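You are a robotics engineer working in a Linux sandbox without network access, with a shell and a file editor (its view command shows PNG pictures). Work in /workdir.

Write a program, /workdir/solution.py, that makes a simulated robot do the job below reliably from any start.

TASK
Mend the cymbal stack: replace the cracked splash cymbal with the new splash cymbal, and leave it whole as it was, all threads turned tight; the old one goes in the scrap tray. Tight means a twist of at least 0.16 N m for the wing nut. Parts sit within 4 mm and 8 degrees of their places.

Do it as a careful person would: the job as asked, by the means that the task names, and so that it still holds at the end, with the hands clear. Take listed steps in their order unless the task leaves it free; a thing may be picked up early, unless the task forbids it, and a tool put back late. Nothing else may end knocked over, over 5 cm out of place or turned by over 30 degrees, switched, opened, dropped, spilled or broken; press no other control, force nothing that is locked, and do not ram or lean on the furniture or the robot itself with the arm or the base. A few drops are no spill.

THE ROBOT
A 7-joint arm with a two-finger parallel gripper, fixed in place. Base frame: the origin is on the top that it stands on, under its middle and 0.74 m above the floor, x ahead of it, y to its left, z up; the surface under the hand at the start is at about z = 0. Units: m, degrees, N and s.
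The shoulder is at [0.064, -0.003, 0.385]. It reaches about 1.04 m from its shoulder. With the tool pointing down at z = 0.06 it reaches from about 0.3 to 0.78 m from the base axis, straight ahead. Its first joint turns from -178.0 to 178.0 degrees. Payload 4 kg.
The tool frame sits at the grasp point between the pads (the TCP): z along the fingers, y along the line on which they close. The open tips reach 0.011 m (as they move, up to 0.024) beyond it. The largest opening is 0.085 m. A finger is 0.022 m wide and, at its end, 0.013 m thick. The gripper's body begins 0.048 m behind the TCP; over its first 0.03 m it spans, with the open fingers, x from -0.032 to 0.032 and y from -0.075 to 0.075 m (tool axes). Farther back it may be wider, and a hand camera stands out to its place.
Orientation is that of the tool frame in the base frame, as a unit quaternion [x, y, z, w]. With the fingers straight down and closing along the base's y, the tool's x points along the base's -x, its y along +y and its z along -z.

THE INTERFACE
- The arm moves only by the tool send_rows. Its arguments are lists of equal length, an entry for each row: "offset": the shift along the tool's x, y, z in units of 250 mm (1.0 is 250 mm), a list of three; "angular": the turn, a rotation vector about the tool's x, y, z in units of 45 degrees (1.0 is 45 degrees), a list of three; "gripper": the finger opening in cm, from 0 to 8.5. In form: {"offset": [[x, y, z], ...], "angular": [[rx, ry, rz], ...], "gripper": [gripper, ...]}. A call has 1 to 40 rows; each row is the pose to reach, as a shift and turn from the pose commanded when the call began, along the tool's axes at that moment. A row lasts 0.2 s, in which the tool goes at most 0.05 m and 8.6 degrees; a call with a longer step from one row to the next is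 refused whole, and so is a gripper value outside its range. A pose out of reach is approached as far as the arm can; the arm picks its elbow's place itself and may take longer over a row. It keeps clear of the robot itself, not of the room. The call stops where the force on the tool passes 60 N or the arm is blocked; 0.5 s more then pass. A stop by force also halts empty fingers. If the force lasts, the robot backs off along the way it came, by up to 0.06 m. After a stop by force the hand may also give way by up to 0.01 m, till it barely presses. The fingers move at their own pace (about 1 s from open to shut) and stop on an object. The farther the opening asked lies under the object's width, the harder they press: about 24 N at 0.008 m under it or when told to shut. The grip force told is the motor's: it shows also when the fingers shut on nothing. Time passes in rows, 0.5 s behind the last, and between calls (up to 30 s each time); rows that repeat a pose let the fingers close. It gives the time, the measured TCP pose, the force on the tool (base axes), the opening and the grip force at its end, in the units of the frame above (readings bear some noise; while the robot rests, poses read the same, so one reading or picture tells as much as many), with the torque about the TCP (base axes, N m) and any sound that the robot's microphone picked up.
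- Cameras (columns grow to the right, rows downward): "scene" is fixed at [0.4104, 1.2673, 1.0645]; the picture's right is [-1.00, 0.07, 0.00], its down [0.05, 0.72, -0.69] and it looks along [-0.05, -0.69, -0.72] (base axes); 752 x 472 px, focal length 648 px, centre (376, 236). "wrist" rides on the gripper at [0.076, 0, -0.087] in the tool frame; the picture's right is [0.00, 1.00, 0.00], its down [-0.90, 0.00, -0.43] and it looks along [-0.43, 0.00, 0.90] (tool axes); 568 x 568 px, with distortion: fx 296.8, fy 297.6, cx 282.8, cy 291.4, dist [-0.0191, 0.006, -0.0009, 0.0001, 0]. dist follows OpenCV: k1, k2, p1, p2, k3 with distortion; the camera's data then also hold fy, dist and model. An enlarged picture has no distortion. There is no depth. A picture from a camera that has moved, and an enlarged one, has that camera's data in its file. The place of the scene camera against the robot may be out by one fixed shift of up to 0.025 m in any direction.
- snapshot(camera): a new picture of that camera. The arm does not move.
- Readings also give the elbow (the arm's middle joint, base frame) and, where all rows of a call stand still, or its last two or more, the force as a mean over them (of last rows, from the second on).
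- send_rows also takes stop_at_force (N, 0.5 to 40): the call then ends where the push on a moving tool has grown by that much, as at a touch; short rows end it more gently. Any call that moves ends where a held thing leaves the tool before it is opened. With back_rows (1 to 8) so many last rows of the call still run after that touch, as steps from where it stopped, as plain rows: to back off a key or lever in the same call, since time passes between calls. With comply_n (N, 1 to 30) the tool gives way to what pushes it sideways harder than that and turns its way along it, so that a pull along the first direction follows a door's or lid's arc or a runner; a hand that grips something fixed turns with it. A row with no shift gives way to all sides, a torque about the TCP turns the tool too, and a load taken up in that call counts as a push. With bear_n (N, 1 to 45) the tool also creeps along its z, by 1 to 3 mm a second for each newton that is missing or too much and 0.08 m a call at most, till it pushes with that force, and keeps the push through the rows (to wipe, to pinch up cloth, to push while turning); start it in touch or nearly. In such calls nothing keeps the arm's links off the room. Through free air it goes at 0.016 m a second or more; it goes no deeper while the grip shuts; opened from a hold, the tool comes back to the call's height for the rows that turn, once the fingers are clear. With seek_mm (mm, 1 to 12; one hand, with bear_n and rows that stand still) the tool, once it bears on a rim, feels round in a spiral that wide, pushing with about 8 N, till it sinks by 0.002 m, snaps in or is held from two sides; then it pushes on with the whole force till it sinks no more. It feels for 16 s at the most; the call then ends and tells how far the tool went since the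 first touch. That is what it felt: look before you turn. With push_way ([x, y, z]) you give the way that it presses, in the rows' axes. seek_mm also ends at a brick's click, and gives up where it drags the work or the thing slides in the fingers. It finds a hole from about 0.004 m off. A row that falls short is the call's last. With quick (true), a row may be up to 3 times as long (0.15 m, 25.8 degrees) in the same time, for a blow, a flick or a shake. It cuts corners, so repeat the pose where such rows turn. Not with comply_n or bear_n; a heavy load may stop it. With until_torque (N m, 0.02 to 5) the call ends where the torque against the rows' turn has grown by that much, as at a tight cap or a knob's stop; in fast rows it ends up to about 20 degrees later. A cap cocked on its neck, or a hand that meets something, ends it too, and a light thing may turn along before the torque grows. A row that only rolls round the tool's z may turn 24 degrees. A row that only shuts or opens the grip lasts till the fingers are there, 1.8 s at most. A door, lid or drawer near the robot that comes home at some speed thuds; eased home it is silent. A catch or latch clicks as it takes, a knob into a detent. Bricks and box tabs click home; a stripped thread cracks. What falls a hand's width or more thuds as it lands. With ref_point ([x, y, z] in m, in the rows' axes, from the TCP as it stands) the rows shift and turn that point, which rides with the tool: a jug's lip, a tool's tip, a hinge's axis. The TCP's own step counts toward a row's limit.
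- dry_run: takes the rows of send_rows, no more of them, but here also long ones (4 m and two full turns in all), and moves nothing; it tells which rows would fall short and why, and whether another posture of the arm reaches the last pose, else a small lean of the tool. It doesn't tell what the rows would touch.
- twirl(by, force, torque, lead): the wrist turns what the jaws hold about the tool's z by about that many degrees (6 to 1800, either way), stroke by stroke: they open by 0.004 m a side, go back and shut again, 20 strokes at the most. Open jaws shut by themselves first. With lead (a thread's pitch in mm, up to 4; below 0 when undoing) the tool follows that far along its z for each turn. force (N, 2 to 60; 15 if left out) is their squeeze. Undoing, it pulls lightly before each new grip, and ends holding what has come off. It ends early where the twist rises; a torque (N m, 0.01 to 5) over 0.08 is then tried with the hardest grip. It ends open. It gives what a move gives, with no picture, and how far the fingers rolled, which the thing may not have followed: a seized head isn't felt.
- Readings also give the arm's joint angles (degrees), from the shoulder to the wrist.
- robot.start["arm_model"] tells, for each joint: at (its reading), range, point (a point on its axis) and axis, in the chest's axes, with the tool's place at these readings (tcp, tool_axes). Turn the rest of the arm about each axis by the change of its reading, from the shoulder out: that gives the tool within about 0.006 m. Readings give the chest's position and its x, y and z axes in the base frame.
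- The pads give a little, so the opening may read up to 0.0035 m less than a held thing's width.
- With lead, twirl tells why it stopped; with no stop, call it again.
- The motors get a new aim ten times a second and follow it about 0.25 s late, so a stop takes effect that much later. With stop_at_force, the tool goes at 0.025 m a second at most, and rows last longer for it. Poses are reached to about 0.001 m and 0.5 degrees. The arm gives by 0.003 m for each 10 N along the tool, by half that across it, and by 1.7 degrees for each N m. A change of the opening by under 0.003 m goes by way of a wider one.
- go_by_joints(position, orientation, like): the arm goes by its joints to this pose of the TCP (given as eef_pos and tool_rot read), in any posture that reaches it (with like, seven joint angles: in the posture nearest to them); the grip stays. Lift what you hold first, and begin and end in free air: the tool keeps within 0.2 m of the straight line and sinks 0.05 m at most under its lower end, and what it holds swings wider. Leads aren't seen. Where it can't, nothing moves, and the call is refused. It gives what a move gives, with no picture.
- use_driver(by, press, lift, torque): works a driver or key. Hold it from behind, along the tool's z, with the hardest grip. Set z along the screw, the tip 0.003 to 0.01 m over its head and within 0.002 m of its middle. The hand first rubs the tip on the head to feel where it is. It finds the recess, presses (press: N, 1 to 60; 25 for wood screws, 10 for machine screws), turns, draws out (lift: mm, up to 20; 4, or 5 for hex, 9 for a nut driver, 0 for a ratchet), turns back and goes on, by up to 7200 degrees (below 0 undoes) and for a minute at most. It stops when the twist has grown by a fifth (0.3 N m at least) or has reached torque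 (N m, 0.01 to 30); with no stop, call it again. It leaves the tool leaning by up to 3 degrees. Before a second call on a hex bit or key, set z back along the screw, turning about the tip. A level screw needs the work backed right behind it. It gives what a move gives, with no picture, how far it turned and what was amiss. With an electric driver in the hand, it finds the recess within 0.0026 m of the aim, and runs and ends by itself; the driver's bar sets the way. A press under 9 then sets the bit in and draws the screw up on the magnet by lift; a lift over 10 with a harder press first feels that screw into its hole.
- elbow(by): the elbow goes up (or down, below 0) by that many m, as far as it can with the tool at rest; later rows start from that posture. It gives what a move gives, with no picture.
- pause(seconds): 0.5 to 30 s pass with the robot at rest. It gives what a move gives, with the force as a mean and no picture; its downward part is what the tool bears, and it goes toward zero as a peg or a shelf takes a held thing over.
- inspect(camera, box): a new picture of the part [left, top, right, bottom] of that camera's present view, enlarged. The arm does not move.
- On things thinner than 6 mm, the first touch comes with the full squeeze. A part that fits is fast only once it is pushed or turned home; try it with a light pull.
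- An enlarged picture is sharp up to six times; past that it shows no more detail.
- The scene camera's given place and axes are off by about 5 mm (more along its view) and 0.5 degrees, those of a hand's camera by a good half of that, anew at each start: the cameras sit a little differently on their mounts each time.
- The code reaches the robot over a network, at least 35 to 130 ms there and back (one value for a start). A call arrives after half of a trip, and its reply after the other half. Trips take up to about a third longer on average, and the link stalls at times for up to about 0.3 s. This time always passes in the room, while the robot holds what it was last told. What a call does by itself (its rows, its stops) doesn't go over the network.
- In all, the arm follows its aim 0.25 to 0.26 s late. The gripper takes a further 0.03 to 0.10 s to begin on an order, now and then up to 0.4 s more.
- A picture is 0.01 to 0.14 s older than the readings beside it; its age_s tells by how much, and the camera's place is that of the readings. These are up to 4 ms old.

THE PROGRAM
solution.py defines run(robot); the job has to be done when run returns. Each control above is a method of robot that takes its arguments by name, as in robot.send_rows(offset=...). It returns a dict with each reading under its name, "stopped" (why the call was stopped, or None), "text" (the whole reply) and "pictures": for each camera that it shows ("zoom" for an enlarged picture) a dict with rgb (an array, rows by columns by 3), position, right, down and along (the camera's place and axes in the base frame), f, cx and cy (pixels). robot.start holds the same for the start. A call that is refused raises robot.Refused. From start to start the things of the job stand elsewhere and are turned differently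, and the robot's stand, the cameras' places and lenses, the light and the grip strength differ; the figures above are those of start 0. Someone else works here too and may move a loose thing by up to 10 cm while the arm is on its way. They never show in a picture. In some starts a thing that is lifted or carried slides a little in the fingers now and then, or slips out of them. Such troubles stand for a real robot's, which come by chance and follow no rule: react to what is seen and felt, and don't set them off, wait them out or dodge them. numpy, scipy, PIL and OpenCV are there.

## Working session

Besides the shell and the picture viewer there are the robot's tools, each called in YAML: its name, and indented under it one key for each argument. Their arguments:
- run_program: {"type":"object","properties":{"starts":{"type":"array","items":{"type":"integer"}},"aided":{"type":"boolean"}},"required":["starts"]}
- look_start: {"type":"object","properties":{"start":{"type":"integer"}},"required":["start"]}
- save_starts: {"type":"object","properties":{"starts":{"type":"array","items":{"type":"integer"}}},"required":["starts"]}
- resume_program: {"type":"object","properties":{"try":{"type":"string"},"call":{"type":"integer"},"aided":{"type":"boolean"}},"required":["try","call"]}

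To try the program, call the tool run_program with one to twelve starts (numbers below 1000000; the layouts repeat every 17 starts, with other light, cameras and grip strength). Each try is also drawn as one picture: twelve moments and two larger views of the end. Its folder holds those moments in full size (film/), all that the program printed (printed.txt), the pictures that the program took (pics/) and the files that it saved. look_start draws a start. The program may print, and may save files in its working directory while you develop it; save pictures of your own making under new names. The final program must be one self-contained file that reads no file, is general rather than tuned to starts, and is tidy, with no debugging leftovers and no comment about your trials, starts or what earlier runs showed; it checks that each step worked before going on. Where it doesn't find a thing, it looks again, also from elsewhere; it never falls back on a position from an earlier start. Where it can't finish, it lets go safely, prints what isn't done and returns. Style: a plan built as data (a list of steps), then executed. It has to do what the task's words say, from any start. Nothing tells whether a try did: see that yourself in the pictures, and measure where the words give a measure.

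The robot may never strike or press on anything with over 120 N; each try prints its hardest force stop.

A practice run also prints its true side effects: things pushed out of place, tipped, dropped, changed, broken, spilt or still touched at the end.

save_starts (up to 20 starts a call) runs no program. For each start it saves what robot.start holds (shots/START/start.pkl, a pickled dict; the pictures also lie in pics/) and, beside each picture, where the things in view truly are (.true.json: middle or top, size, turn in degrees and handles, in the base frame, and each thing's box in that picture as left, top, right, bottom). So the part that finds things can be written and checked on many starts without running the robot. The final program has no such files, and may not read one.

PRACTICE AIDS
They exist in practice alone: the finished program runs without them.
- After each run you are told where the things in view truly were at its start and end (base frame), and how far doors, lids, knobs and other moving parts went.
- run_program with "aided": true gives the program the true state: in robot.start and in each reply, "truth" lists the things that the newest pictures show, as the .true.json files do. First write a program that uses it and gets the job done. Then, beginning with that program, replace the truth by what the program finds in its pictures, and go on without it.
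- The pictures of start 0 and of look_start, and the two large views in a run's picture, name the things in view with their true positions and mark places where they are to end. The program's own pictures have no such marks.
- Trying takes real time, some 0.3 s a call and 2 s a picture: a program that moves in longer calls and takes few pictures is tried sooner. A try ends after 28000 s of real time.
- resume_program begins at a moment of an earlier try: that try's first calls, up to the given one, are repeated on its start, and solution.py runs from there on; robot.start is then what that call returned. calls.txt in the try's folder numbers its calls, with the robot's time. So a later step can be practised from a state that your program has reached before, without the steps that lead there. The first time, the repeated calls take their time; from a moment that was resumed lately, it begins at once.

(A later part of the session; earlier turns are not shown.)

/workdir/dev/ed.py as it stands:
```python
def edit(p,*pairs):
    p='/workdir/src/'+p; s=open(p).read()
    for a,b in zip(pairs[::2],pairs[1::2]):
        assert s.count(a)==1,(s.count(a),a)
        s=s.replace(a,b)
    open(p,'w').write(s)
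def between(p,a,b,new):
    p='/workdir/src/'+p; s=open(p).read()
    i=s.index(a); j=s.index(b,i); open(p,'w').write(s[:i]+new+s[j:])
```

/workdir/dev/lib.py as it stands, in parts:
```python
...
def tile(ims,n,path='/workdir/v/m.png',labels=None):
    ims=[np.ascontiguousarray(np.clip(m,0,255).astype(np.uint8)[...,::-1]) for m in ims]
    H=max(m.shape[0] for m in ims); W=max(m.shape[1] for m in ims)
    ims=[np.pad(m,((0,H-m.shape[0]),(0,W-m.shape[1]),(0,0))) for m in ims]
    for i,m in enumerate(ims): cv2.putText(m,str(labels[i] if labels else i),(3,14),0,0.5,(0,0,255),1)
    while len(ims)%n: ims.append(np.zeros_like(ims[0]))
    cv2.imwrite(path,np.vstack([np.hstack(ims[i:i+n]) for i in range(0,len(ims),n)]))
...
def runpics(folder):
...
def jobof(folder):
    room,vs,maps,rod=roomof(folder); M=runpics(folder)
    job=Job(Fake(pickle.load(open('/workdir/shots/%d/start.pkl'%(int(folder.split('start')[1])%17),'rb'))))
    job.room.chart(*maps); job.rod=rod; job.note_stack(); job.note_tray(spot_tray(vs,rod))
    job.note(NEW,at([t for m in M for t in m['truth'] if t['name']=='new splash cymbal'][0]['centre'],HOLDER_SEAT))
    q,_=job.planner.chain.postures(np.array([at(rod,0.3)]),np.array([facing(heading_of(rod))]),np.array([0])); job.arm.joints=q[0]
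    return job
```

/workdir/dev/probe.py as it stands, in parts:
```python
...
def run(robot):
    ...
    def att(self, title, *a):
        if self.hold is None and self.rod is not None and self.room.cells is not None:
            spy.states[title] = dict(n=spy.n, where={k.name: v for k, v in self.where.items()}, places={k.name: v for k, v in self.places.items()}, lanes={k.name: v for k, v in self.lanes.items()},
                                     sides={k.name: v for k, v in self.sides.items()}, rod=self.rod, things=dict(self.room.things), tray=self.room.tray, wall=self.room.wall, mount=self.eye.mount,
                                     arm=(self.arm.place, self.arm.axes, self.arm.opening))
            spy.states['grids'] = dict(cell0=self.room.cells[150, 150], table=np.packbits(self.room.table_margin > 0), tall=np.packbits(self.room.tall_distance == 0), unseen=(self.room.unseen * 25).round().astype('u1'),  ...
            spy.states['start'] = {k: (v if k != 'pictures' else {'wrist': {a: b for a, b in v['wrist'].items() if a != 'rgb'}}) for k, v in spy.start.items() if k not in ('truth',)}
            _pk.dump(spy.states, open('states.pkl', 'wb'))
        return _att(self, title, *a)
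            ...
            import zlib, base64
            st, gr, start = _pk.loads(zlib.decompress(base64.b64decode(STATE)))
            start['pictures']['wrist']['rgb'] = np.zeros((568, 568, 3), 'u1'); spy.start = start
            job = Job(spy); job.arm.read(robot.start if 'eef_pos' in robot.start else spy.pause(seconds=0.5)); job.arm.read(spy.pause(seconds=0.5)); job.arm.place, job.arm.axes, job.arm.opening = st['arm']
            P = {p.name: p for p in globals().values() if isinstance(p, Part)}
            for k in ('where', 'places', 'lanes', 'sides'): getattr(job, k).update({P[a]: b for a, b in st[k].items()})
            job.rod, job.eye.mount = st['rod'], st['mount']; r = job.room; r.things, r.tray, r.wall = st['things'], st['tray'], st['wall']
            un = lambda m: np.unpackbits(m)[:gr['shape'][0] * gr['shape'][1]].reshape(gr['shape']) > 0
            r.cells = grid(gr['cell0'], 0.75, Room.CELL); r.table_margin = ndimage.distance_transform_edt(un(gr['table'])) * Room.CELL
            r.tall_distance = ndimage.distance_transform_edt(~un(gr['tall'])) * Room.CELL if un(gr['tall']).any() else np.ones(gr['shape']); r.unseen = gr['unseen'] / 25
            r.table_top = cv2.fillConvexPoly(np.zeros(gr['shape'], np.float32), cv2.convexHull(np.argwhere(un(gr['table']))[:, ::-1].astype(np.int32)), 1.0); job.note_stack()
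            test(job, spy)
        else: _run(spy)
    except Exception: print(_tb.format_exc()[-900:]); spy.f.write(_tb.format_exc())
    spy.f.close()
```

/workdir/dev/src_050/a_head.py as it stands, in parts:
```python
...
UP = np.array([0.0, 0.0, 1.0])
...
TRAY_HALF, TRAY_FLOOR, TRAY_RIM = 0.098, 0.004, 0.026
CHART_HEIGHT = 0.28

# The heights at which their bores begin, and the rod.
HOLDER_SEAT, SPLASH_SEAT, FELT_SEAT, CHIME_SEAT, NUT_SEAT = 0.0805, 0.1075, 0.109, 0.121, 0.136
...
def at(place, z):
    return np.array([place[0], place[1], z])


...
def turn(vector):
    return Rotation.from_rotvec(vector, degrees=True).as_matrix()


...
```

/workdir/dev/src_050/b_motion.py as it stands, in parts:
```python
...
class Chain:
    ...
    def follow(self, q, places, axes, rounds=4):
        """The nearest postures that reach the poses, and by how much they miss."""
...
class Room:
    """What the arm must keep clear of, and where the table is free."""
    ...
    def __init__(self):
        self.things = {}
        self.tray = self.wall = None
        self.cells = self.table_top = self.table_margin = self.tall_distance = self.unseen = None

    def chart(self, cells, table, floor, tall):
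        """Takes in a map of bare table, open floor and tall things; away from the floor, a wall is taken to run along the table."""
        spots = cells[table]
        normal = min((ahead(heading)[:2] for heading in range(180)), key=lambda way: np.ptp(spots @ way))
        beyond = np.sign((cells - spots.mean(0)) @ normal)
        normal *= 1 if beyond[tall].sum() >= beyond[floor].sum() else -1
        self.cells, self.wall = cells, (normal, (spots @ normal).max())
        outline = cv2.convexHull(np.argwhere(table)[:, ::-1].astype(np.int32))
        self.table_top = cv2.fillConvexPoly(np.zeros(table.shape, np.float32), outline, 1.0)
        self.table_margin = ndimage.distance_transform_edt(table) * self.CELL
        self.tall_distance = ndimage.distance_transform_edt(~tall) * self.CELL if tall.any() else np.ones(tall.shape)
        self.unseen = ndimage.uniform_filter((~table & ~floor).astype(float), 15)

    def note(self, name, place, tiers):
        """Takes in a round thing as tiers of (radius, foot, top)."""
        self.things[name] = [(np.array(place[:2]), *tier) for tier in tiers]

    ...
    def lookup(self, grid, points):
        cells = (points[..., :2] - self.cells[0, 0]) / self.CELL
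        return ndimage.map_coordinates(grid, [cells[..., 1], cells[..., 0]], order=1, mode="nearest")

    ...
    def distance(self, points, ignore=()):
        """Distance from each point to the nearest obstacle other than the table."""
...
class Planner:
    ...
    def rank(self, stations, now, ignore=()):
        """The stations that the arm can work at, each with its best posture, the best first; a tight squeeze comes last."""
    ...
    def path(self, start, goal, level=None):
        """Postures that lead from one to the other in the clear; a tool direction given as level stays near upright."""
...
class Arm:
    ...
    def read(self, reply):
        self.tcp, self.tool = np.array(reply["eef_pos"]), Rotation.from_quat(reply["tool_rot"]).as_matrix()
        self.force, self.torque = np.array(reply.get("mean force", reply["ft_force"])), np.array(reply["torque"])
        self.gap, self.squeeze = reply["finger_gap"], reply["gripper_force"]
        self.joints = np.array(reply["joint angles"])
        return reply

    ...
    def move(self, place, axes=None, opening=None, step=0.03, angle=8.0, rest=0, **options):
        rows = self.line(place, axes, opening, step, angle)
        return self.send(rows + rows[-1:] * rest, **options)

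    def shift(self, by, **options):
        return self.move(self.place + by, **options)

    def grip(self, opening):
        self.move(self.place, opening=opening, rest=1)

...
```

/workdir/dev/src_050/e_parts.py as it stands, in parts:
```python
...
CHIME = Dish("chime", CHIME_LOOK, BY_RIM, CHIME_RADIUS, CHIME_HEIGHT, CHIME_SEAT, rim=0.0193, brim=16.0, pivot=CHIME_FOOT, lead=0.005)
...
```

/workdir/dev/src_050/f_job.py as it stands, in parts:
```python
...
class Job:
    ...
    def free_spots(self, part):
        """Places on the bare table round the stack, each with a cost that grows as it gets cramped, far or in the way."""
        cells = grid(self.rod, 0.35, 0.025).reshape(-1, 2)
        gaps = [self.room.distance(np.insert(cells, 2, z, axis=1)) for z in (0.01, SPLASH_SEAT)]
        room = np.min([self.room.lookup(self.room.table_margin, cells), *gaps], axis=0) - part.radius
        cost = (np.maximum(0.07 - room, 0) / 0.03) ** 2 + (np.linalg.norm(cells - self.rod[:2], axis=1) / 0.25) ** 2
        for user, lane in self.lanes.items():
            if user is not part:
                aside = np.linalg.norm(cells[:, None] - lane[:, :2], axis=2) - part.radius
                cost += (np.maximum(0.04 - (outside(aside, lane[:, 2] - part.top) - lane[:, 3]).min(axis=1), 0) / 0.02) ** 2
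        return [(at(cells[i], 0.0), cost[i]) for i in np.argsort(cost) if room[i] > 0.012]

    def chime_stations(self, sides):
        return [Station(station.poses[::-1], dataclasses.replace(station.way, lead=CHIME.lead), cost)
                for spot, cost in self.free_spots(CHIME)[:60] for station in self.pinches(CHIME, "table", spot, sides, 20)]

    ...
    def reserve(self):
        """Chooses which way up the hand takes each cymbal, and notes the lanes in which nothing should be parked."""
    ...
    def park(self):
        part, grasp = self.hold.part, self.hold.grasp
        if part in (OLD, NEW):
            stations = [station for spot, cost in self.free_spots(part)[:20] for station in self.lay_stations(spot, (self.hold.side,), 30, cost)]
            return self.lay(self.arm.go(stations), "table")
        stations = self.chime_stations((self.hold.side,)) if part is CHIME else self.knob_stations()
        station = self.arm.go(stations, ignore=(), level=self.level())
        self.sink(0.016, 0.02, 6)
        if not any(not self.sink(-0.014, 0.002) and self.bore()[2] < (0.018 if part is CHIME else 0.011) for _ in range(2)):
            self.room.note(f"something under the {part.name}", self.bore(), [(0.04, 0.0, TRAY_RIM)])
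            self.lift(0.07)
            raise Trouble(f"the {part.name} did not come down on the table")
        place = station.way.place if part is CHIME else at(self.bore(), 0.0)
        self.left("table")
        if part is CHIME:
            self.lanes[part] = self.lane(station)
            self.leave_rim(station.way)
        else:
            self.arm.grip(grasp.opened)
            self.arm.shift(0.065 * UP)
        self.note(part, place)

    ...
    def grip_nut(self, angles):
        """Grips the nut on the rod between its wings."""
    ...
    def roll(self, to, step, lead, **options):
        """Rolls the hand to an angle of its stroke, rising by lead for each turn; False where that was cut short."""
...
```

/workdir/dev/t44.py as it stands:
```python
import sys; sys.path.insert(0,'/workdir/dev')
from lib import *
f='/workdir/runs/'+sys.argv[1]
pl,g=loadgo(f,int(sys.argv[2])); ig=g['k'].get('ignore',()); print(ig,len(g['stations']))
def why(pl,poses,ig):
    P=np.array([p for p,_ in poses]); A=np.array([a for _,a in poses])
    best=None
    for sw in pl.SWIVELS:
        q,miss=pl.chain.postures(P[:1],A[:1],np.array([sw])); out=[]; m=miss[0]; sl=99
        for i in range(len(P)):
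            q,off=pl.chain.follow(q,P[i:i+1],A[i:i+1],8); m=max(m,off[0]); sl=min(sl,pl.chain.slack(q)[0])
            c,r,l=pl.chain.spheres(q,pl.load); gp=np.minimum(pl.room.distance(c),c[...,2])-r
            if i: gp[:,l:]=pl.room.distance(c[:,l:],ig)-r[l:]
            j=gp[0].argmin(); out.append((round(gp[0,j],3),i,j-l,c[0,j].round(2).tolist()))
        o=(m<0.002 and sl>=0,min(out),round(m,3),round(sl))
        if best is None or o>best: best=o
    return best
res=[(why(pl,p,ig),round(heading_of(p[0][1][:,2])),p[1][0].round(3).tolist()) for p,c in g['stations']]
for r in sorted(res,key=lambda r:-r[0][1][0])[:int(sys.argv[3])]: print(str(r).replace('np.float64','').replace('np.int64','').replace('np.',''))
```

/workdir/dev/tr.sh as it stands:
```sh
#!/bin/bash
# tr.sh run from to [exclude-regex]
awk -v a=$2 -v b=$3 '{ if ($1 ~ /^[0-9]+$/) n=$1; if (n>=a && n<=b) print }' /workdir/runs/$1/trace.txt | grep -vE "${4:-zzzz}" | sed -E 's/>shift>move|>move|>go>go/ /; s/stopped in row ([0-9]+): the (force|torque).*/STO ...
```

```bash
cd /workdir; cat dev/mk.py; cat dev/x7.py; head -c 1500 runs/055_start95/calls.txt; grep -n "go cost" runs/055_start95/trace.txt | awk '{print $4}' | tr '\n' ' '; grep "q\[" runs/055_start95/trace.txt | grep -i "nut\|check_stack" | cut -c1-200
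```

```text
# mk.py RUN STEP-substring TESTFILE : builds a resumable test program
import sys,pickle,zlib,base64,glob
S=pickle.load(open('/workdir/runs/'+sys.argv[1]+'/states.pkl','rb'))
k=[k for k in S if sys.argv[2] in k][0]
src=''.join(open(f).read() for f in sorted(glob.glob('/workdir/src/[a-y]_*.py')))+open('/workdir/dev/probe.py').read()
src+='\nSTATE=%r\n'%base64.b64encode(zlib.compress(pickle.dumps((S[k],S['grids'],S['start'])),9))+open('/workdir/dev/'+sys.argv[3]).read()+'\n'+'\n'.join(sys.argv[4:])+'\n'
open('/workdir/solution.py','w').write(src); compile(src,'s','exec'); print(k,'call',S[k]['n'],len(src))
def test(job, spy):
    for k in range(N):
        if not job.attempt('off', Job.bring, CHIME, 'table'): return
        if job.where[TOP_FELT] != 'cup': break
        if k == N - 1: return
        if not job.attempt('on', Job.bring, CHIME, 'rod'): return
    for i in STEPS:
        title, _, *step = PLAN[i]
        if not job.attempt(title, *step): break
    print({k.name: v for k, v in job.where.items()})
1 0.1 s snapshot
2 3.6 s send_rows
3 5.8 s go_by_joints
4 5.9 s snapshot
5 16.0 s go_by_joints
6 16.1 s snapshot
7 19.9 s go_by_joints
8 20.9 s send_rows
9 21.0 s inspect
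10 24.2 s send_rows
11 24.2 s inspect
12 27.6 s send_rows
13 27.7 s inspect
14 29.2 s send_rows
15 29.3 s inspect
16 49.2 s go_by_joints
17 49.2 s snapshot
18 49.4 s inspect
19 50.9 s send_rows
20 53.5 s go_by_joints
21 54.3 s send_rows
22 56.7 s send_rows
23 57.5 s send_rows
24 58.9 s send_rows
25 60.8 s send_rows
26 63.3 s send_rows
27 64.7 s send_rows
28 65.5 s send_rows
29 68.3 s send_rows
30 69.9 s send_rows
31 72.7 s send_rows
32 74.1 s send_rows
33 74.9 s send_rows
34 77.9 s send_rows
35 79.5 s send_rows
36 82.3 s send_rows
37 83.7 s send_rows
38 84.5 s send_rows
39 87.5 s send_rows
40 89.1 s send_rows
41 92.1 s send_rows
42 93.5 s send_rows
43 94.2 s send_rows
44 97.1 s send_rows
45 98.9 s send_rows
46 101.7 s send_rows
47 103.1 s send_rows
48 103.9 s send_rows
49 106.7 s send_rows
50 108.5 s send_rows
51 111.5 s send_rows
52 112.9 s send_rows
53 113.7 s send_rows
54 116.7 s send_rows
55 118.4 s send_rows
56 121.2 s send_rows
57 122.6 s send_rows
58 123.4 s send_rows
59 126.1 s send_rows
60 127.9 s send_rows
61 130.6 s send_rows
62 132.0 s send_rows
63 132.8 s send_rows
64 135.5 s send_rows
65 137.1 s send_rows
66 139.8 s send_rows
67 141.2 s send_rows
68 141.9 s send_rows
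69 144.9 s send_rows
70 146.7 s send_rows
71 149.4 s send_rows
72 150.8 s send_rows
73 151.6 s send_rows
74 154.5 s send_rows
75 0.2 1.0 1.6 0.2 0.7 2.3 0.6 11.7 0.9 2.9 1.0 9.9 0.2 1.0 1.7 0.2 1.1 0.6 2.9 59.5 1.7 1.5 2.3 7.0 0.3 16 49 attempt>unscrew>grip_nut>look_down>go>go [147.6, 422.9, 268.9] h30 F[-0.6, 0.1, 0.0] T0.01 g85.1/0 q[60, 28, -26, 101, 14, 55, 28] dq1 
20 54 attempt>unscrew>grip_nut>go>go [120.1, 470.2, 216.7] h0 F[-0.6, -0.3, -0.9] T-0.02 g36.8/0 q[70, 36, -19, 96, 14, 50, -5] dq1 
248 502 attempt>set_nut_on>go>go [-7.4, 375.2, 178.3] h114 F[0.3, -0.8, -0.2] T-0.04 g22.3/24 q[72, 48, -49, 102, 38, 65, 67] dq0 
249 503 attempt>set_nut_on>go>go [120.9, 470.3, 217.2] h90 F[0.0, 0.5, -0.5] T0.0 g22.3/25 q[50, 47, -55, 96, 44, 61, 61] dq2 
354 681 attempt>check_stack>look_down>go>go [121.4, 422.1, 296.8] h-0 F[0.2, 0.2, -0.4] T0.01 g61.7/0 q[63, 25, -27, 99, 13, 59, -4] dq0 
```

```bash
cd /workdir; cat > dev/x9.py <<'E'
def test(job, spy):
    job.grip_nut(range(0, 101, 20)); job.arm.grip(0.062); job.arm.shift(0.06 * UP)
    ch = job.planner.chain
    def step(f):
        q = job.arm.joints[None]; p0, A0 = job.arm.place, job.arm.axes; f()
        sw = Rotation.from_matrix(job.arm.axes @ A0.T).as_rotvec(degrees=True)
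        for k in np.linspace(0, 1, 5)[1:]: q = ch.follow(q, (p0 + k * (job.arm.place - p0))[None], (turn(k * sw) @ A0)[None])[0]
        print(np.round(job.arm.joints).astype(int).tolist(), 'model', np.round(q[0]).astype(int).tolist())
    step(lambda: None)
    for to in (90, 180, 90, 0, 90, 180, 90): step(lambda: job.roll(to, 22.5, 0.0))
    step(lambda: job.arm.shift(0.08 * UP)); step(lambda: job.arm.shift(np.array([0.1, 0, 0]))); step(lambda: job.arm.move(job.arm.place, turn([0, -25, 0]) @ job.arm.axes))
    step(lambda: job.arm.move(job.arm.place, turn([0, 0, 40]) @ job.arm.axes))
E
python3 dev/mk.py 055_start95 unscrew x9.py
```

```text
unscrew the wing nut and set it down call 15 135578
```

resume_program:
  try: "055_start95"
  call: 15

```text
start 95: the program ran to its end; ended at 65 s after 25 calls; force stops 0; side effects: none; picture: runs/056_start95/film.png
truly, at the start (base frame, m): cymbal stand middle [0.12, 0.47, 0.075], turned 90.0 degrees; new splash cymbal middle [0.124, 0.703, 0.074], turned 74.0 degrees; cup chime middle [0.12, 0.47, 0.131], turned 90.0 degrees; cymbal felt middle [0.12, 0.47, 0.129], turned 90.0 degrees; wing nut middle [0.12, 0.47, 0.147], turned 90.0 degrees; cracked splash cymbal middle [0.12, 0.47, 0.101], turned 90.0 degrees; scrap tray top [0.03, 0.24, 0.004], turned 90.0 degrees; scrap tray middle [0.03, 0.24, 0.013], turned 90.0 degrees; cymbal holder middle [0.124, 0.703, 0.046], turned 74.0 degrees
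truly, at the end (base frame, m): cymbal stand middle [0.12, 0.47, 0.075], turned 90.0 degrees; new splash cymbal middle [0.124, 0.703, 0.074], turned 74.0 degrees; cup chime middle [0.12, 0.47, 0.131], turned 90.0 degrees; cymbal felt middle [0.12, 0.47, 0.129], turned 90.0 degrees; wing nut middle [0.12, 0.47, 0.147], turned 90.0 degrees; cracked splash cymbal middle [0.12, 0.47, 0.101], turned 90.0 degrees; cymbal holder middle [0.124, 0.703, 0.046], turned 74.0 degrees; scrap tray middle [0.03, 0.24, 0.013], turned 90.0 degrees
[70, 36, -20, 96, 15, 51, -6] model [70, 36, -20, 96, 15, 51, -6]
[43, 64, -82, 95, 64, 81, 46] model [56, 42, -44, 95, 33, 57, 69]
[44, 74, -94, 95, 73, 93, 131] model [43, 73, -94, 95, 73, 92, 131]
[59, 40, -38, 96, 28, 55, 72] model [43, 65, -84, 95, 65, 82, 45]
[103, 36, 31, 98, -22, 52, 27] model [73, 35, -14, 96, 10, 50, -2]
[60, 40, -37, 96, 28, 54, 74] model [87, 34, 7, 97, -5, 50, 102]
[44, 60, -77, 95, 60, 76, 139] model [49, 49, -59, 95, 46, 64, 149]
[73, 35, -14, 96, 10, 50, 88] model [49, 49, -59, 95, 46, 64, 59]
[73, 28, -15, 90, 8, 63, 90] model [72, 29, -16, 90, 8, 63, 90]
[62, 31, -15, 85, 8, 65, 102] model [62, 31, -14, 85, 8, 65, 102]
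[84, 29, -4, 93, 31, 60, 77] model [83, 29, -5, 93, 32, 60, 76]
[70, 21, -14, 108, 37, 38, 110] model [71, 21, -14, 108, 36, 38, 111]
```

```bash
cd /workdir; grep -B2 "go cost 11.7\|go cost 59.5" runs/055_start95/trace.txt | cut -c1-200; grep -A12 "go cost 59.5" runs/055_start95/trace.txt | cut -c1-200; python3 - <<'E'
import pickle
G=pickle.load(open('/workdir/runs/055_start95/gos.pkl','rb'))
for i,g in enumerate(G): print(i,g['n'],len(g['stations']),g['k'].get('ignore'),end='; ')
E
sed -i 's/key=lambda r:-r\[0\]\[1\]\[0\])/reverse=True)/' dev/t44.py; python3 dev/t44.py 055_start95 7 6; python3 dev/t44.py 055_start95 19 8
```

```text
125 245 attempt>park>go>go [-30.3, 421.6, 173.5] h146 F[-0.3, 0.3, -1.2] T-0.01 g2.2/20 q[64, 51, 0, 125, -85, 58, -101] dq1 
126 247 attempt>park>go>go [-111.1, 403.9, 133.8] h160 F[-0.1, 1.4, -0.9] T0.0 g2.2/20 q[79, 52, -2, 129, -101, 48, -89] dq2 
   go cost 11.7 of 80 cpu 0.7
--
212 434 attempt>take_dish>go>go [-58.9, 382.6, 319.7] h158 F[-0.5, -0.1, -0.2] T-0.03 g22.4/0 q[66, 19, -6, 128, -67, 54, -132] dq3 
213 437 attempt>take_dish>go>go [-59.5, 381.6, 72.5] h158 F[0.1, 0.4, 0.7] T0.01 g22.4/0 q[70, 62, -1, 129, -103, 50, -74] dq1 
   go cost 59.5 of 102 cpu 0.7
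   go cost 59.5 of 102 cpu 0.7
214 437 attempt>take_dish>confirm>look [-59.5, 381.6, 72.5] h158 F[0.1, 0.4, 0.7] T0.01 g22.4/0 PIC23 felt[120, 469, 101]/0 new[120, 469, 101]/0 felt[120, 471, 115]/0 chime[-152, 420, 10]/0 felt[-153,
215 438 attempt>take_dish>move [-63.7, 381.9, 44.9] h158 F[0.2, -0.4, 0.1] T-0.01 g22.4/0 
216 440 attempt>take_dish>move [-69.8, 386.1, 32.1] h158 F[0.3, -0.3, 0.2] T-0.01 g22.4/0 
217 440 attempt>take_dish>settle>shift>move [-68.2, 385.7, 33.4] h158 F[0.2, 0.0, 0.0] T-0.01 g22.4/0 
218 441 attempt>take_dish>settle>shift>move [-69.7, 385.9, 33.2] h158 F[1.1, -0.6, 0.4] T-0.01 g22.4/0 
219 442 attempt>take_dish>settle>shift>move [-68.8, 386.3, 33.2] h158 F[0.1, 0.7, -0.6] T-0.02 g22.4/0 
220 443 attempt>take_dish>settle>shift>move [-68.0, 385.7, 32.3] h158 F[0.1, 1.1, -0.6] T0.01 g22.4/0 
221 444 attempt>take_dish>settle>shift>move [-68.8, 385.3, 32.2] h158 F[-0.5, 0.0, 0.4] T0.01 g22.4/0 
222 446 attempt>take_dish>move [-99.5, 396.7, 32.2] h158 F[0.2, 0.2, -0.6] T-0.03 g22.4/0 
223 450 attempt>take_dish [-108.4, 401.3, 53.5] h158 F[-0.2, 0.1, 0.8] T-0.04 g2.1/19 
224 452 attempt>take_dish>lift>shift>move [-109.4, 400.4, 125.0] h158 F[-0.1, 0.9, -2.3] T-0.02 g2.1/19 
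225 457 attempt>stack>go>go [-38.3, 387.6, 201.4] h104 F[0.0, 0.1, -1.4] T0.04 g2.1/19 q[53, 60, -6, 123, -75, 68, -112] dq0 
0 2 2 None; 1 4 1 None; 2 6 6 None; 3 15 12 None; 4 19 12 ('stack',); 5 104 240 (); 6 111 102 ('stack',); 7 124 80 (); 8 130 12 ('middle felt', 'stack'); 9 138 240 (); 10 145 204 ('stack',); 11 155 368 ('tray',); 12 163 12 None; 13 167 408 ('new splash', 'holder'); 14 175 102 ('stack',); 15 186 12 None; 16 189 84 ('middle felt', 'tray'); 17 197 12 ('stack',); 18 206 12 None; 19 209 102 ('chime', 'table'); 20 224 51 ('stack',); 21 237 12 None; 22 240 28 ('wing nut', 'tray'); 23 247 24 ('stack',); 24 353 12 None; () 80
((True_, ((-0.004), 2, (12), [-0.08, 0.46, 0.02]), (0.0), 6), 138, [-0.114, 0.434, 0.033])
((True_, ((-0.004), 2, (8), [0.03, 0.42, 0.1]), (0.0), 17), 160, [-0.104, 0.402, 0.033])
((True_, ((-0.013), 2, (8), [0.03, 0.44, 0.1]), (0.0), 21), 159, [-0.104, 0.426, 0.033])
((True_, ((-0.015), 2, (-1), [0.06, 0.4, 0.14]), (0.0), 32), -179, [-0.101, 0.396, 0.033])
((True_, ((-0.018), 2, (8), [0.03, 0.46, 0.1]), (0.0), 25), 158, [-0.104, 0.45, 0.033])
((True_, ((-0.018), 2, (3), [0.03, 0.33, 0.03]), (0.0), 12), 158, [-0.079, 0.375, 0.033])
('chime', 'table') 102
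((True_, ((-0.005), 1, (3), [0.0, 0.36, 0.03]), (0.0), 15), 158, [-0.064, 0.384, 0.033])
((True_, ((-0.012), 1, (8), [0.04, 0.43, 0.1]), (0.0), 21), 164, [-0.061, 0.393, 0.033])
((True_, ((-0.012), 1, (7), [0.04, 0.43, 0.1]), (0.0), 15), 158, [-0.064, 0.384, 0.033])
((True_, ((-0.017), 1, (9), [0.09, 0.43, 0.12]), (0.0), 26), 170, [-0.059, 0.403, 0.033])
((True_, ((-0.017), 1, (9), [0.09, 0.4, 0.12]), (0.0), 21), 164, [-0.061, 0.393, 0.033])
((True_, ((-0.017), 1, (9), [0.08, 0.45, 0.12]), (0.0), 32), 176, [-0.058, 0.413, 0.033])
((True_, ((-0.017), 1, (8), [0.03, 0.45, 0.1]), (0.0), 26), 170, [-0.059, 0.403, 0.033])
((True_, ((-0.017), 1, (-1), [0.06, 0.4, 0.14]), (0.0), 31), 176, [-0.058, 0.413, 0.033])
```

```bash
cd /workdir; n=$(grep -B1 "did not come down" runs/055_start89/trace.txt | head -1 | cut -d' ' -f1); W=230 dev/tr.sh 055_start89 $((n-12)) $((n+8)); echo; n=$(grep -B1 "not in the fingers" runs/055_start92/trace.txt | head -1 | cut -d' ' -f1); W=200 dev/tr.sh 055_start92 $((n-3)) $((n+62)) "settle|go>go|spot t|go cost 0"
```

```text
124 263 attempt>take_knob [360.9,388.9,209.1] h-120 F[0.1,0.1,-0.2] T0.0 g51.9/0 
125 263 attempt>take_knob>confirm>look [360.9,388.9,209.1] h-120 F[0.1,0.1,-0.2] T0.0 g51.9/0 PIC10
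126 266 attempt>take_knob [361.3,388.5,163.8] h-120 F[0.9,0.3,0.2] T-0.03 g51.9/0 
127 268 attempt>take_knob [361.4,390.0,133.2] h-120 F[0.8,-0.6,0.3] T-0.01 g51.9/0 
128 269 attempt>take_knob>settle [360.3,389.0,134.7] h-120 F[0.7,1.1,-0.5] T0.0 g51.9/0 
129 270 attempt>take_knob>settle [361.3,389.0,133.6] h-120 F[1.2,-0.8,0.3] T0.03 g51.9/0 
130 271 attempt>take_knob>shut_on>grip [361.2,389.0,133.7] h-120 F[-0.2,-0.2,0.1] T0.03 g36.3/14 
131 274 attempt>take_knob [360.6,387.9,209.4] h-120 F[-0.1,0.2,-0.1] T0.0 g36.3/14 
132 279 attempt>park [611.1,263.4,84.6] h-75 F[-0.2,0.0,-0.2] T0.0 g36.3/14 q[25,61,-1,68,1,51,-11] dq1 
 go cost 3.9 of 240 cpu 0.8
133 281 attempt>park>sink [611.2,264.3,40.2] h-75 F[-1.1,-0.1,0.0] T0.0 g36.3/14 
134 282 attempt>park>sink [612.5,264.6,40.0] h-75 F[-0.2,-1.2,-0.6] T0.04 g36.3/14 STOP3
135 284 attempt>park>sink [611.3,263.6,39.8] h-75 F[-1.8,0.6,-1.1] T0.04 g36.3/14 STOP2
136 285 attempt>park>lift [610.9,263.6,94.5] h-75 F[0.9,-0.4,0.2] T-0.02 g36.3/14 
 TROUBLE ('the middle felt did not come down on the table',)
137 289 attempt>park [511.2,388.7,85.0] h-30 F[-0.4,0.2,1.0] T0.01 g36.3/14 q[40,59,-2,72,2,49,18] dq2 
 go cost 5.6 of 240 cpu 1.1
138 291 attempt>park>sink [510.8,388.6,39.4] h-30 F[-0.5,-0.8,0.2] T-0.01 g36.3/14 
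139 294 attempt>park>sink [510.8,388.7,24.6] h-30 F[-0.9,-1.0,0.7] T0.01 g36.3/13 STOP11
140 296 attempt>park>grip [511.9,388.6,24.4] h-30 F[-0.1,0.0,0.2] T0.0 g51.9/0 
141 297 attempt>park [511.6,389.6,90.9] h-30 F[-0.2,0.1,-0.4] T0.0 g51.9/0 
142 298 attempt>take_dish [511.8,389.6,90.0] h-30 F[0.1,-0.2,-0.2] T-0.01 g21.8/0 
143 301 attempt>take_dish [512.1,390.2,260.3] h-30 F[0.6,-0.3,0.5] T-0.02 g21.8/0 q[39,46,-3,64,2,70,18] dq1 
144 304 attempt>take_dish [365.9,360.7,194.9] h-19 F[-0.3,0.7,0.5] T0.0 g21.8/0 q[69,59,0,69,31,89,-21] dq1 

267 510 attempt>take_knob [253.1,-473.9,56.3] h-114 F[0.2,0.4,0.3] T0.0 g36.2/0 
268 512 attempt>take_knob [253.1,-474.0,26.8] h-114 F[-0.3,0.6,-0.6] T0.02 g36.2/0 
269 514 attempt>take_knob>shut_on>grip [253.1,-474.0,27.0] h-114 F[-0.1,0.1,0.3] T0.02 g22.1/44 
270 516 attempt>take_knob [253.8,-473.6,102.0] h-114 F[-0.4,0.4,-1.0] T-0.01 g22.1/0 
 TROUBLE ('the wing nut is not in the fingers',)
271 517 attempt>recover [253.7,-474.0,142.0] h-114 F[1.0,0.3,0.6] T0.02 g62.2/0 
273 519 attempt>recover>look_down>look [298.4,-324.5,253.6] h-90 F[-0.1,-0.1,-0.2] T0.01 g62.2/0 PIC31
 spot r11 [357.0,-325.7,144.0] 0.25 138.0
275 522 attempt>take_knob>locate>look_down>look [218.5,-453.9,249.6] h-120 F[0.5,-0.6,0.8] T-0.03 g62.2/0 PIC32
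 spot r11 [247.5,-483.4,0.0] 0.49 144.0
276 522 attempt>take_knob>locate>make_out>look [218.5,-453.9,249.6] h-120 F[0.5,-0.6,0.8] T-0.03 g62.2/0 PIC33
 go cost 66.2 of 28 cpu 0.1
278 535 attempt>take_knob [242.3,-498.5,72.7] h162 F[-0.2,0.1,-0.1] T-0.04 g68.1/0 
279 536 attempt>take_knob [242.9,-494.4,52.6] h162 F[-0.7,-0.1,0.1] T0.03 g68.1/0 
280 538 attempt>take_knob [245.7,-488.4,23.0] h162 F[0.2,1.0,0.5] T0.0 g68.1/0 
286 544 attempt>take_knob>shut_on>grip [245.1,-489.6,24.1] h162 F[-0.1,0.2,1.1] T0.0 g50.0/43 
287 546 attempt>take_knob [242.4,-499.3,73.6] h162 F[-0.7,-0.6,-0.2] T0.0 g50.0/43 
 go cost 3.3 of 240 cpu 0.7
290 557 attempt>park>sink [201.3,-539.6,36.4] h117 F[-0.1,-0.1,-0.1] T0.0 g50.0/42 
291 560 attempt>park>sink [201.1,-539.6,22.2] h117 F[0.1,-0.7,-0.1] T0.0 g50.0/42 STOP10
292 561 attempt>park>grip [201.1,-539.6,22.1] h117 F[0.1,0.1,0.1] T-0.01 g68.4/0 
293 562 attempt>park [200.9,-539.2,86.3] h117 F[0.7,-0.3,0.1] T-0.03 g68.4/0 
 TROUBLE ('the wing nut had to be set down to be taken anew',)
 go cost 1.5 of 12 cpu 0.0
295 566 attempt>take_knob>locate>look_down>look [219.8,-552.6,249.3] h87 F[-0.3,0.8,-0.3] T-0.02 g68.4/0 PIC34
 spot r11 [187.6,-560.2,0.0] 0.31 132.0
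296 566 attempt>take_knob>locate>make_out>look [219.8,-552.6,249.3] h87 F[-0.3,0.8,-0.3] T-0.02 g68.4/0 PIC35
 go cost 63.0 of 28 cpu 0.1
298 576 attempt>take_knob [196.0,-538.7,69.9] h114 F[-0.3,0.1,-0.1] T0.02 g68.4/0 
299 578 attempt>take_knob [188.5,-542.2,52.0] h114 F[0.4,-0.3,-0.1] T0.01 g68.4/0 
300 580 attempt>take_knob [176.4,-546.9,23.7] h114 F[-0.2,-0.4,-0.5] T0.03 g68.4/0 
306 586 attempt>take_knob>shut_on>grip [176.9,-547.1,26.7] h114 F[-0.0,0.5,2.7] T-0.04 g20.2/44 
307 588 attempt>take_knob [195.7,-538.6,70.3] h114 F[-0.1,-0.6,0.2] T0.01 g20.2/44 
 go cost 2.1 of 240 cpu 0.4
309 593 attempt>park>sink [215.3,-520.5,45.0] h114 F[-0.5,-0.3,-0.3] T-0.02 g20.2/44 
310 596 attempt>park>sink [215.4,-520.8,25.9] h114 F[0.1,0.5,1.2] T0.01 g20.2/44 STOP13
311 597 attempt>park>grip [215.4,-520.8,25.8] h114 F[-0.1,0.1,0.2] T-0.01 g68.0/0 
312 599 attempt>park [215.5,-520.3,91.8] h114 F[-1.2,0.4,-0.4] T-0.01 g68.0/0 
 TROUBLE ('the wing nut had to be set down to be taken anew',)
314 602 attempt>take_knob>locate>look_down>look [236.9,-549.1,249.4] h54 F[0.1,0.9,-0.8] T0.03 g68.0/0 PIC36
 spot r11 [208.5,-516.3,0.0] 0.25 156.0
315 602 attempt>take_knob>locate>make_out>look [236.9,-549.1,249.4] h54 F[0.1,0.9,-0.8] T0.03 g68.0/0 PIC37
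317 613 attempt>take_knob [230.9,-513.8,101.6] h96 F[0.3,0.2,-0.1] T-0.01 g36.2/0 
318 613 attempt>take_knob>confirm>look [230.9,-513.8,101.6] h96 F[0.3,0.2,-0.1] T-0.01 g36.2/0 PIC38
319 616 attempt>take_knob [231.3,-513.4,56.6] h96 F[0.4,0.3,0.5] T-0.04 g36.2/0 
320 618 attempt>take_knob [231.0,-513.3,26.9] h96 F[-0.5,0.6,0.1] T0.01 g36.2/0 
321 620 attempt>take_knob>shut_on>grip [230.9,-513.3,26.9] h96 F[-0.1,-0.2,-0.1] T-0.03 g22.0/44 
322 622 attempt>take_knob [231.2,-513.6,102.1] h96 F[-0.2,0.5,-0.1] T-0.01 g22.0/44 
 go cost 1.0 of 24 cpu 0.5
325 628 attempt>set_nut_on>look [354.6,-325.0,217.3] h-165 F[0.1,0.3,-0.3] T0.01 g22.0/44 PIC39
 spot r54 [354.5,-324.4,121.0] 0.52 0.0
 spot r54 [354.5,-324.4,121.0] 0.52 0.0
326 628 attempt>set_nut_on>thread>sh>sight_hold>look [354.6,-325.0,217.3] h-165 F[0.1,0.3,-0.3] T0.01 g22.0/44 PIC40
 sight wing nut [-1.0,0.0,0.7]
328 632 attempt>set_nut_on>thread>sink [353.9,-326.5,182.9] h-165 F[-0.1,0.6,1.2] T-0.01 g22.0/44 
331 636 attempt>set_nut_on>thread>slips_on>sink [355.5,-327.0,176.3] h-165 F[-1.3,0.0,0.3] T-0.03 g22.0/44 STOP8
332 640 attempt>set_nut_on>thread>slips_on>seek [353.4,-324.9,170.0] h-165 F[-1.0,0.1,2.9] T-0.02 g22.0/44 the tool went since the first touch: [-0.0017,0.0022,-0.0065] | stopped in row 3: it sank and
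```

```bash
cd /workdir; cat dev/ed.py; python3 - <<'E'
import sys; sys.path.insert(0,'dev')
from ed import *
edit('b_motion.py',
"self.cells = self.table_top = self.table_margin = self.tall_distance = self.unseen = None",
"self.cells = self.table_top = self.table_margin = self.open_margin = self.tall_distance = self.unseen = None",
"""        self.table_margin = ndimage.distance_transform_edt(table) * self.CELL
""","""        self.table_margin = ndimage.distance_transform_edt(table) * self.CELL
        self.open_margin = ndimage.distance_transform_edt(table | ndimage.binary_dilation(floor, iterations=4)) * self.CELL
""")
edit('f_job.py',
"""        room = np.min([self.room.lookup(self.room.table_margin, cells), *gaps], axis=0) - part.radius
        cost = (np.maximum(0.07 - room, 0) / 0.03) ** 2 + (np.linalg.norm(cells - self.rod[:2], axis=1) / 0.25) ** 2
""","""        margin = self.room.lookup(self.room.table_margin, cells) - part.radius
        room = np.min([margin + (BRIM_OVER_EDGE if part is CHIME else 0.0), self.room.lookup(self.room.open_margin, cells) - part.radius,
                       *np.subtract(gaps, part.radius)], axis=0)
        cost = (np.maximum(0.07 - np.minimum(room, margin), 0) / 0.03) ** 2 + (np.linalg.norm(cells - self.rod[:2], axis=1) / 0.25) ** 2
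""",
"for _ in range(2)):\n            self.room.note(f\"something","for _ in range(4)):\n            self.room.note(f\"something")
edit('a_head.py',"CHART_HEIGHT = 0.28\n","CHART_HEIGHT = 0.28\nBRIM_OVER_EDGE = 0.022\n")
E
python3 - <<'E'
s=open('/workdir/dev/probe.py').read()
s=s.replace("r.table_margin = ndimage.distance_transform_edt(un(gr['table'])) * Room.CELL","r.table_margin = ndimage.distance_transform_edt(un(gr['table'])) * Room.CELL; r.open_margin = ndimage.distance_transform_edt(un(gr.get('open', gr['table']))) * Room.CELL")
s=s.replace("table=np.packbits(self.room.table_margin > 0),","table=np.packbits(self.room.table_margin > 0), open=np.packbits(self.room.open_margin > 0),")
open('/workdir/dev/probe.py','w').write(s)
E
cat > dev/t46.py <<'E'
import sys,os; os.environ['OMP_NUM_THREADS']='1'; sys.path.insert(0,'/workdir/dev')
from lib import *
for r in sys.argv[1:]:
    job=jobof('/workdir/runs/'+r); t=time.process_time(); job.reserve(); t=time.process_time()-t
    st=[t_ for m in runpics('/workdir/runs/'+r) for t_ in m['truth'] if t_['name']=='cymbal stand'][0]; R=turn(UP*st.get('yaw',st.get('turn')))
    loc=lambda p:np.round(((at(p,0)-at(st['centre'],0))@R)[:2]*100).astype(int).tolist()
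    Rk=job.planner.rank(job.chime_stations((job.sides[CHIME],)),job.arm.joints,())
    print(r,f'{t:.0f}s',len(job.free_spots(CHIME)),[(round(float(s.cost),1),loc(s.way.place),round(float(job.room.lookup(job.room.table_margin,s.way.place[None])[0]),3)) for s in Rk[:4]],flush=True)
E
(python3 dev/t46.py 055_start{87,88,89,90,91,92} > v/e0.txt 2>&1 & python3 dev/t46.py 055_start{93,94,95,96,97,98} > v/e1.txt 2>&1; wait); cat v/e0.txt v/e1.txt
```

```text
def edit(p,*pairs):
    p='/workdir/src/'+p; s=open(p).read()
    for a,b in zip(pairs[::2],pairs[1::2]):
        assert s.count(a)==1,(s.count(a),a)
        s=s.replace(a,b)
    open(p,'w').write(s)
def between(p,a,b,new):
    p='/workdir/src/'+p; s=open(p).read()
    i=s.index(a); j=s.index(b,i); open(p,'w').write(s[:i]+new+s[j:])
055_start87 13s 20 [(4.0, [-19, -6], 0.075), (4.2, [-17, -7], 0.07), (4.5, [-16, -9], 0.066), (4.7, [-16, -6], 0.069)]
055_start88 15s 34 [(4.7, [-15, -9], 0.065), (5.4, [-14, -11], 0.06), (6.8, [-14, -11], 0.06), (7.7, [-12, -13], 0.046)]
055_start89 13s 23 [(3.9, [-17, -7], 0.073), (4.0, [-16, -9], 0.07), (4.6, [-16, -5], 0.069), (4.9, [-14, -10], 0.064)]
055_start90 14s 32 [(5.0, [-16, -9], 0.065), (5.2, [-14, -11], 0.061), (5.8, [-14, -11], 0.061), (6.9, [-16, -9], 0.065)]
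055_start91 14s 32 [(4.0, [-14, -10], 0.071), (4.1, [-14, -10], 0.071), (5.5, [-14, -10], 0.071), (6.2, [-12, -12], 0.053)]
055_start92 16s 44 [(4.1, [-18, -8], 0.07), (4.2, [-18, -8], 0.07), (4.5, [-16, -9], 0.065), (4.6, [-16, -9], 0.065)]
055_start93 13s 17 [(4.1, [-15, -8], 0.068), (4.2, [-17, -6], 0.073), (4.3, [-15, -8], 0.068), (5.0, [-17, -8], 0.063)]
055_start94 13s 16 [(4.6, [-16, -5], 0.069), (4.6, [-18, -7], 0.067), (4.8, [-16, -9], 0.063), (5.4, [-14, -11], 0.06)]
055_start95 13s 19 [(11.9, [-5, 27], 0.08), (13.7, [0, 27], 0.071), (86.9, [0, 25], 0.075), (110.6, [-22, 27], 0.067)]
055_start96 13s 21 [(3.7, [-16, -6], 0.072), (3.7, [-16, -6], 0.072), (4.0, [-18, -7], 0.07), (4.1, [-18, -7], 0.07)]
055_start97 14s 32 [(4.2, [-16, -5], 0.07), (4.3, [-18, -7], 0.07), (4.4, [-16, -9], 0.067), (4.8, [-14, -11], 0.063)]
055_start98 15s 38 [(4.6, [-16, -9], 0.066), (4.9, [-14, -11], 0.063), (6.5, [-14, -11], 0.063), (7.6, [-12, -12], 0.046)]
```

```bash
cd /workdir; cat > dev/t47.py <<'E'
import sys,os; os.environ['OMP_NUM_THREADS']='1'; sys.path.insert(0,'/workdir/dev')
from lib import *
r=sys.argv[1]
job=jobof('/workdir/runs/'+r); job.reserve()
st=[t_ for m in runpics('/workdir/runs/'+r) for t_ in m['truth'] if t_['name']=='cymbal stand'][0]; R=turn(UP*st.get('yaw',st.get('turn')))
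loc=lambda p:np.round(((at(p,0)-at(st['centre'],0))@R)[:2]*100).astype(int).tolist()
print([(loc(p),round(float(c),1)) for p,c in job.free_spots(CHIME)])
print(job.room.tray)
room=job.room; m=np.dstack([room.table_margin*2500,room.open_margin.clip(0,0.1)*2500,room.distance(np.insert(room.cells,2,0.01,axis=2)).clip(0,0.1)*2500])
tile([cv2.resize(np.dstack([m[::-1,:,i]]*3)[50:250,50:250],None,fx=2,fy=2) for i in range(3)],3)
E
python3 dev/t47.py 055_start95
```

```text
[([-2, 20], 1.2), ([-2, 22], 1.4), ([-2, 25], 1.7), ([-5, 25], 1.7), ([-2, 17], 1.8), ([0, 17], 2.0), ([0, 20], 2.3), ([-5, 22], 2.3), ([-5, 20], 3.1), ([-7, 25], 3.1), ([-5, 17], 3.2), ([0, 22], 3.3), ([-5, 15], 3.6), ([-5, 27], 3.6), ([-7, 27], 3.6), ([-2, 27], 3.6), ([0, 25], 3.7), ([0, 27], 4.4), ([-22, 27], 5.6)]
(array([0.03, 0.24]), 0)
```

View /workdir/v/m.png

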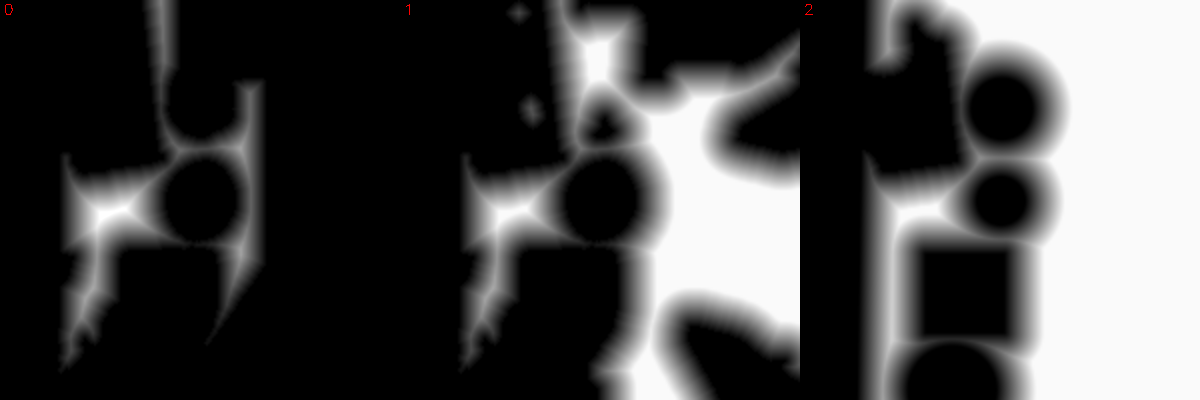

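```bash
cd /workdir; python3 - <<'E'
import sys; sys.path.insert(0,'dev')
from ed import *
edit('b_motion.py',
"self.cells = self.table_top = self.table_margin = self.open_margin = self.tall_distance = self.unseen = None",
"self.cells = self.table_top = self.table_margin = self.tall_distance = self.unseen = None",
"""        self.open_margin = ndimage.distance_transform_edt(table | ndimage.binary_dilation(floor, iterations=4)) * self.CELL
""","")
between('f_job.py',"        gaps = [self.room.distance(np.insert(cells, 2, z, axis=1))","        for user, lane in self.lanes",
"""        gap = np.min([self.room.distance(np.insert(cells, 2, z, axis=1)) for z in (0.01, SPLASH_SEAT)], axis=0) - part.radius
        margin = self.room.lookup(self.room.table_margin, cells) - part.radius
        room = np.minimum(gap, margin + (BRIM_OVER_EDGE if part is CHIME else 0.0))
        cost = (np.maximum(0.07 - np.minimum(gap, margin), 0) / 0.03) ** 2 + (np.linalg.norm(cells - self.rod[:2], axis=1) / 0.25) ** 2
""")
s=open('/workdir/dev/probe.py').read()
s=s.replace("; r.open_margin = ndimage.distance_transform_edt(un(gr.get('open', gr['table']))) * Room.CELL","").replace(" open=np.packbits(self.room.open_margin > 0),","")
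open('/workdir/dev/probe.py','w').write(s)
E
(python3 dev/t46.py 055_start{88,90,93} > v/e0.txt 2>&1 & python3 dev/t46.py 055_start{94,95} 046_start78 > v/e1.txt 2>&1; wait); cat v/e0.txt v/e1.txt
```

```text
055_start88 17s 50 [(4.7, [-15, -9], 0.065), (5.2, [-14, -7], 0.061), (5.2, [-10, -11], 0.06), (5.3, [-12, -9], 0.06)]
055_start90 17s 48 [(5.0, [-16, -9], 0.065), (5.1, [-10, -11], 0.06), (5.2, [-12, -9], 0.06), (5.2, [-10, -11], 0.06)]
055_start93 14s 27 [(4.1, [-15, -8], 0.068), (4.2, [-17, -6], 0.073), (4.3, [-15, -8], 0.068), (4.6, [-12, -11], 0.064)]
055_start94 14s 26 [(4.6, [-16, -5], 0.069), (4.6, [-18, -7], 0.067), (4.7, [-14, -7], 0.063), (4.8, [-16, -9], 0.063)]
055_start95 15s 31 [(9.0, [-15, -10], 0.057), (9.1, [-15, -10], 0.057), (9.1, [-15, -10], 0.057), (9.4, [-12, -10], 0.065)]
046_start78 16s 40 [(8.0, [-17, -10], 0.047), (8.0, [-17, -10], 0.047), (8.0, [-17, -10], 0.047), (8.4, [-15, -10], 0.061)]
```

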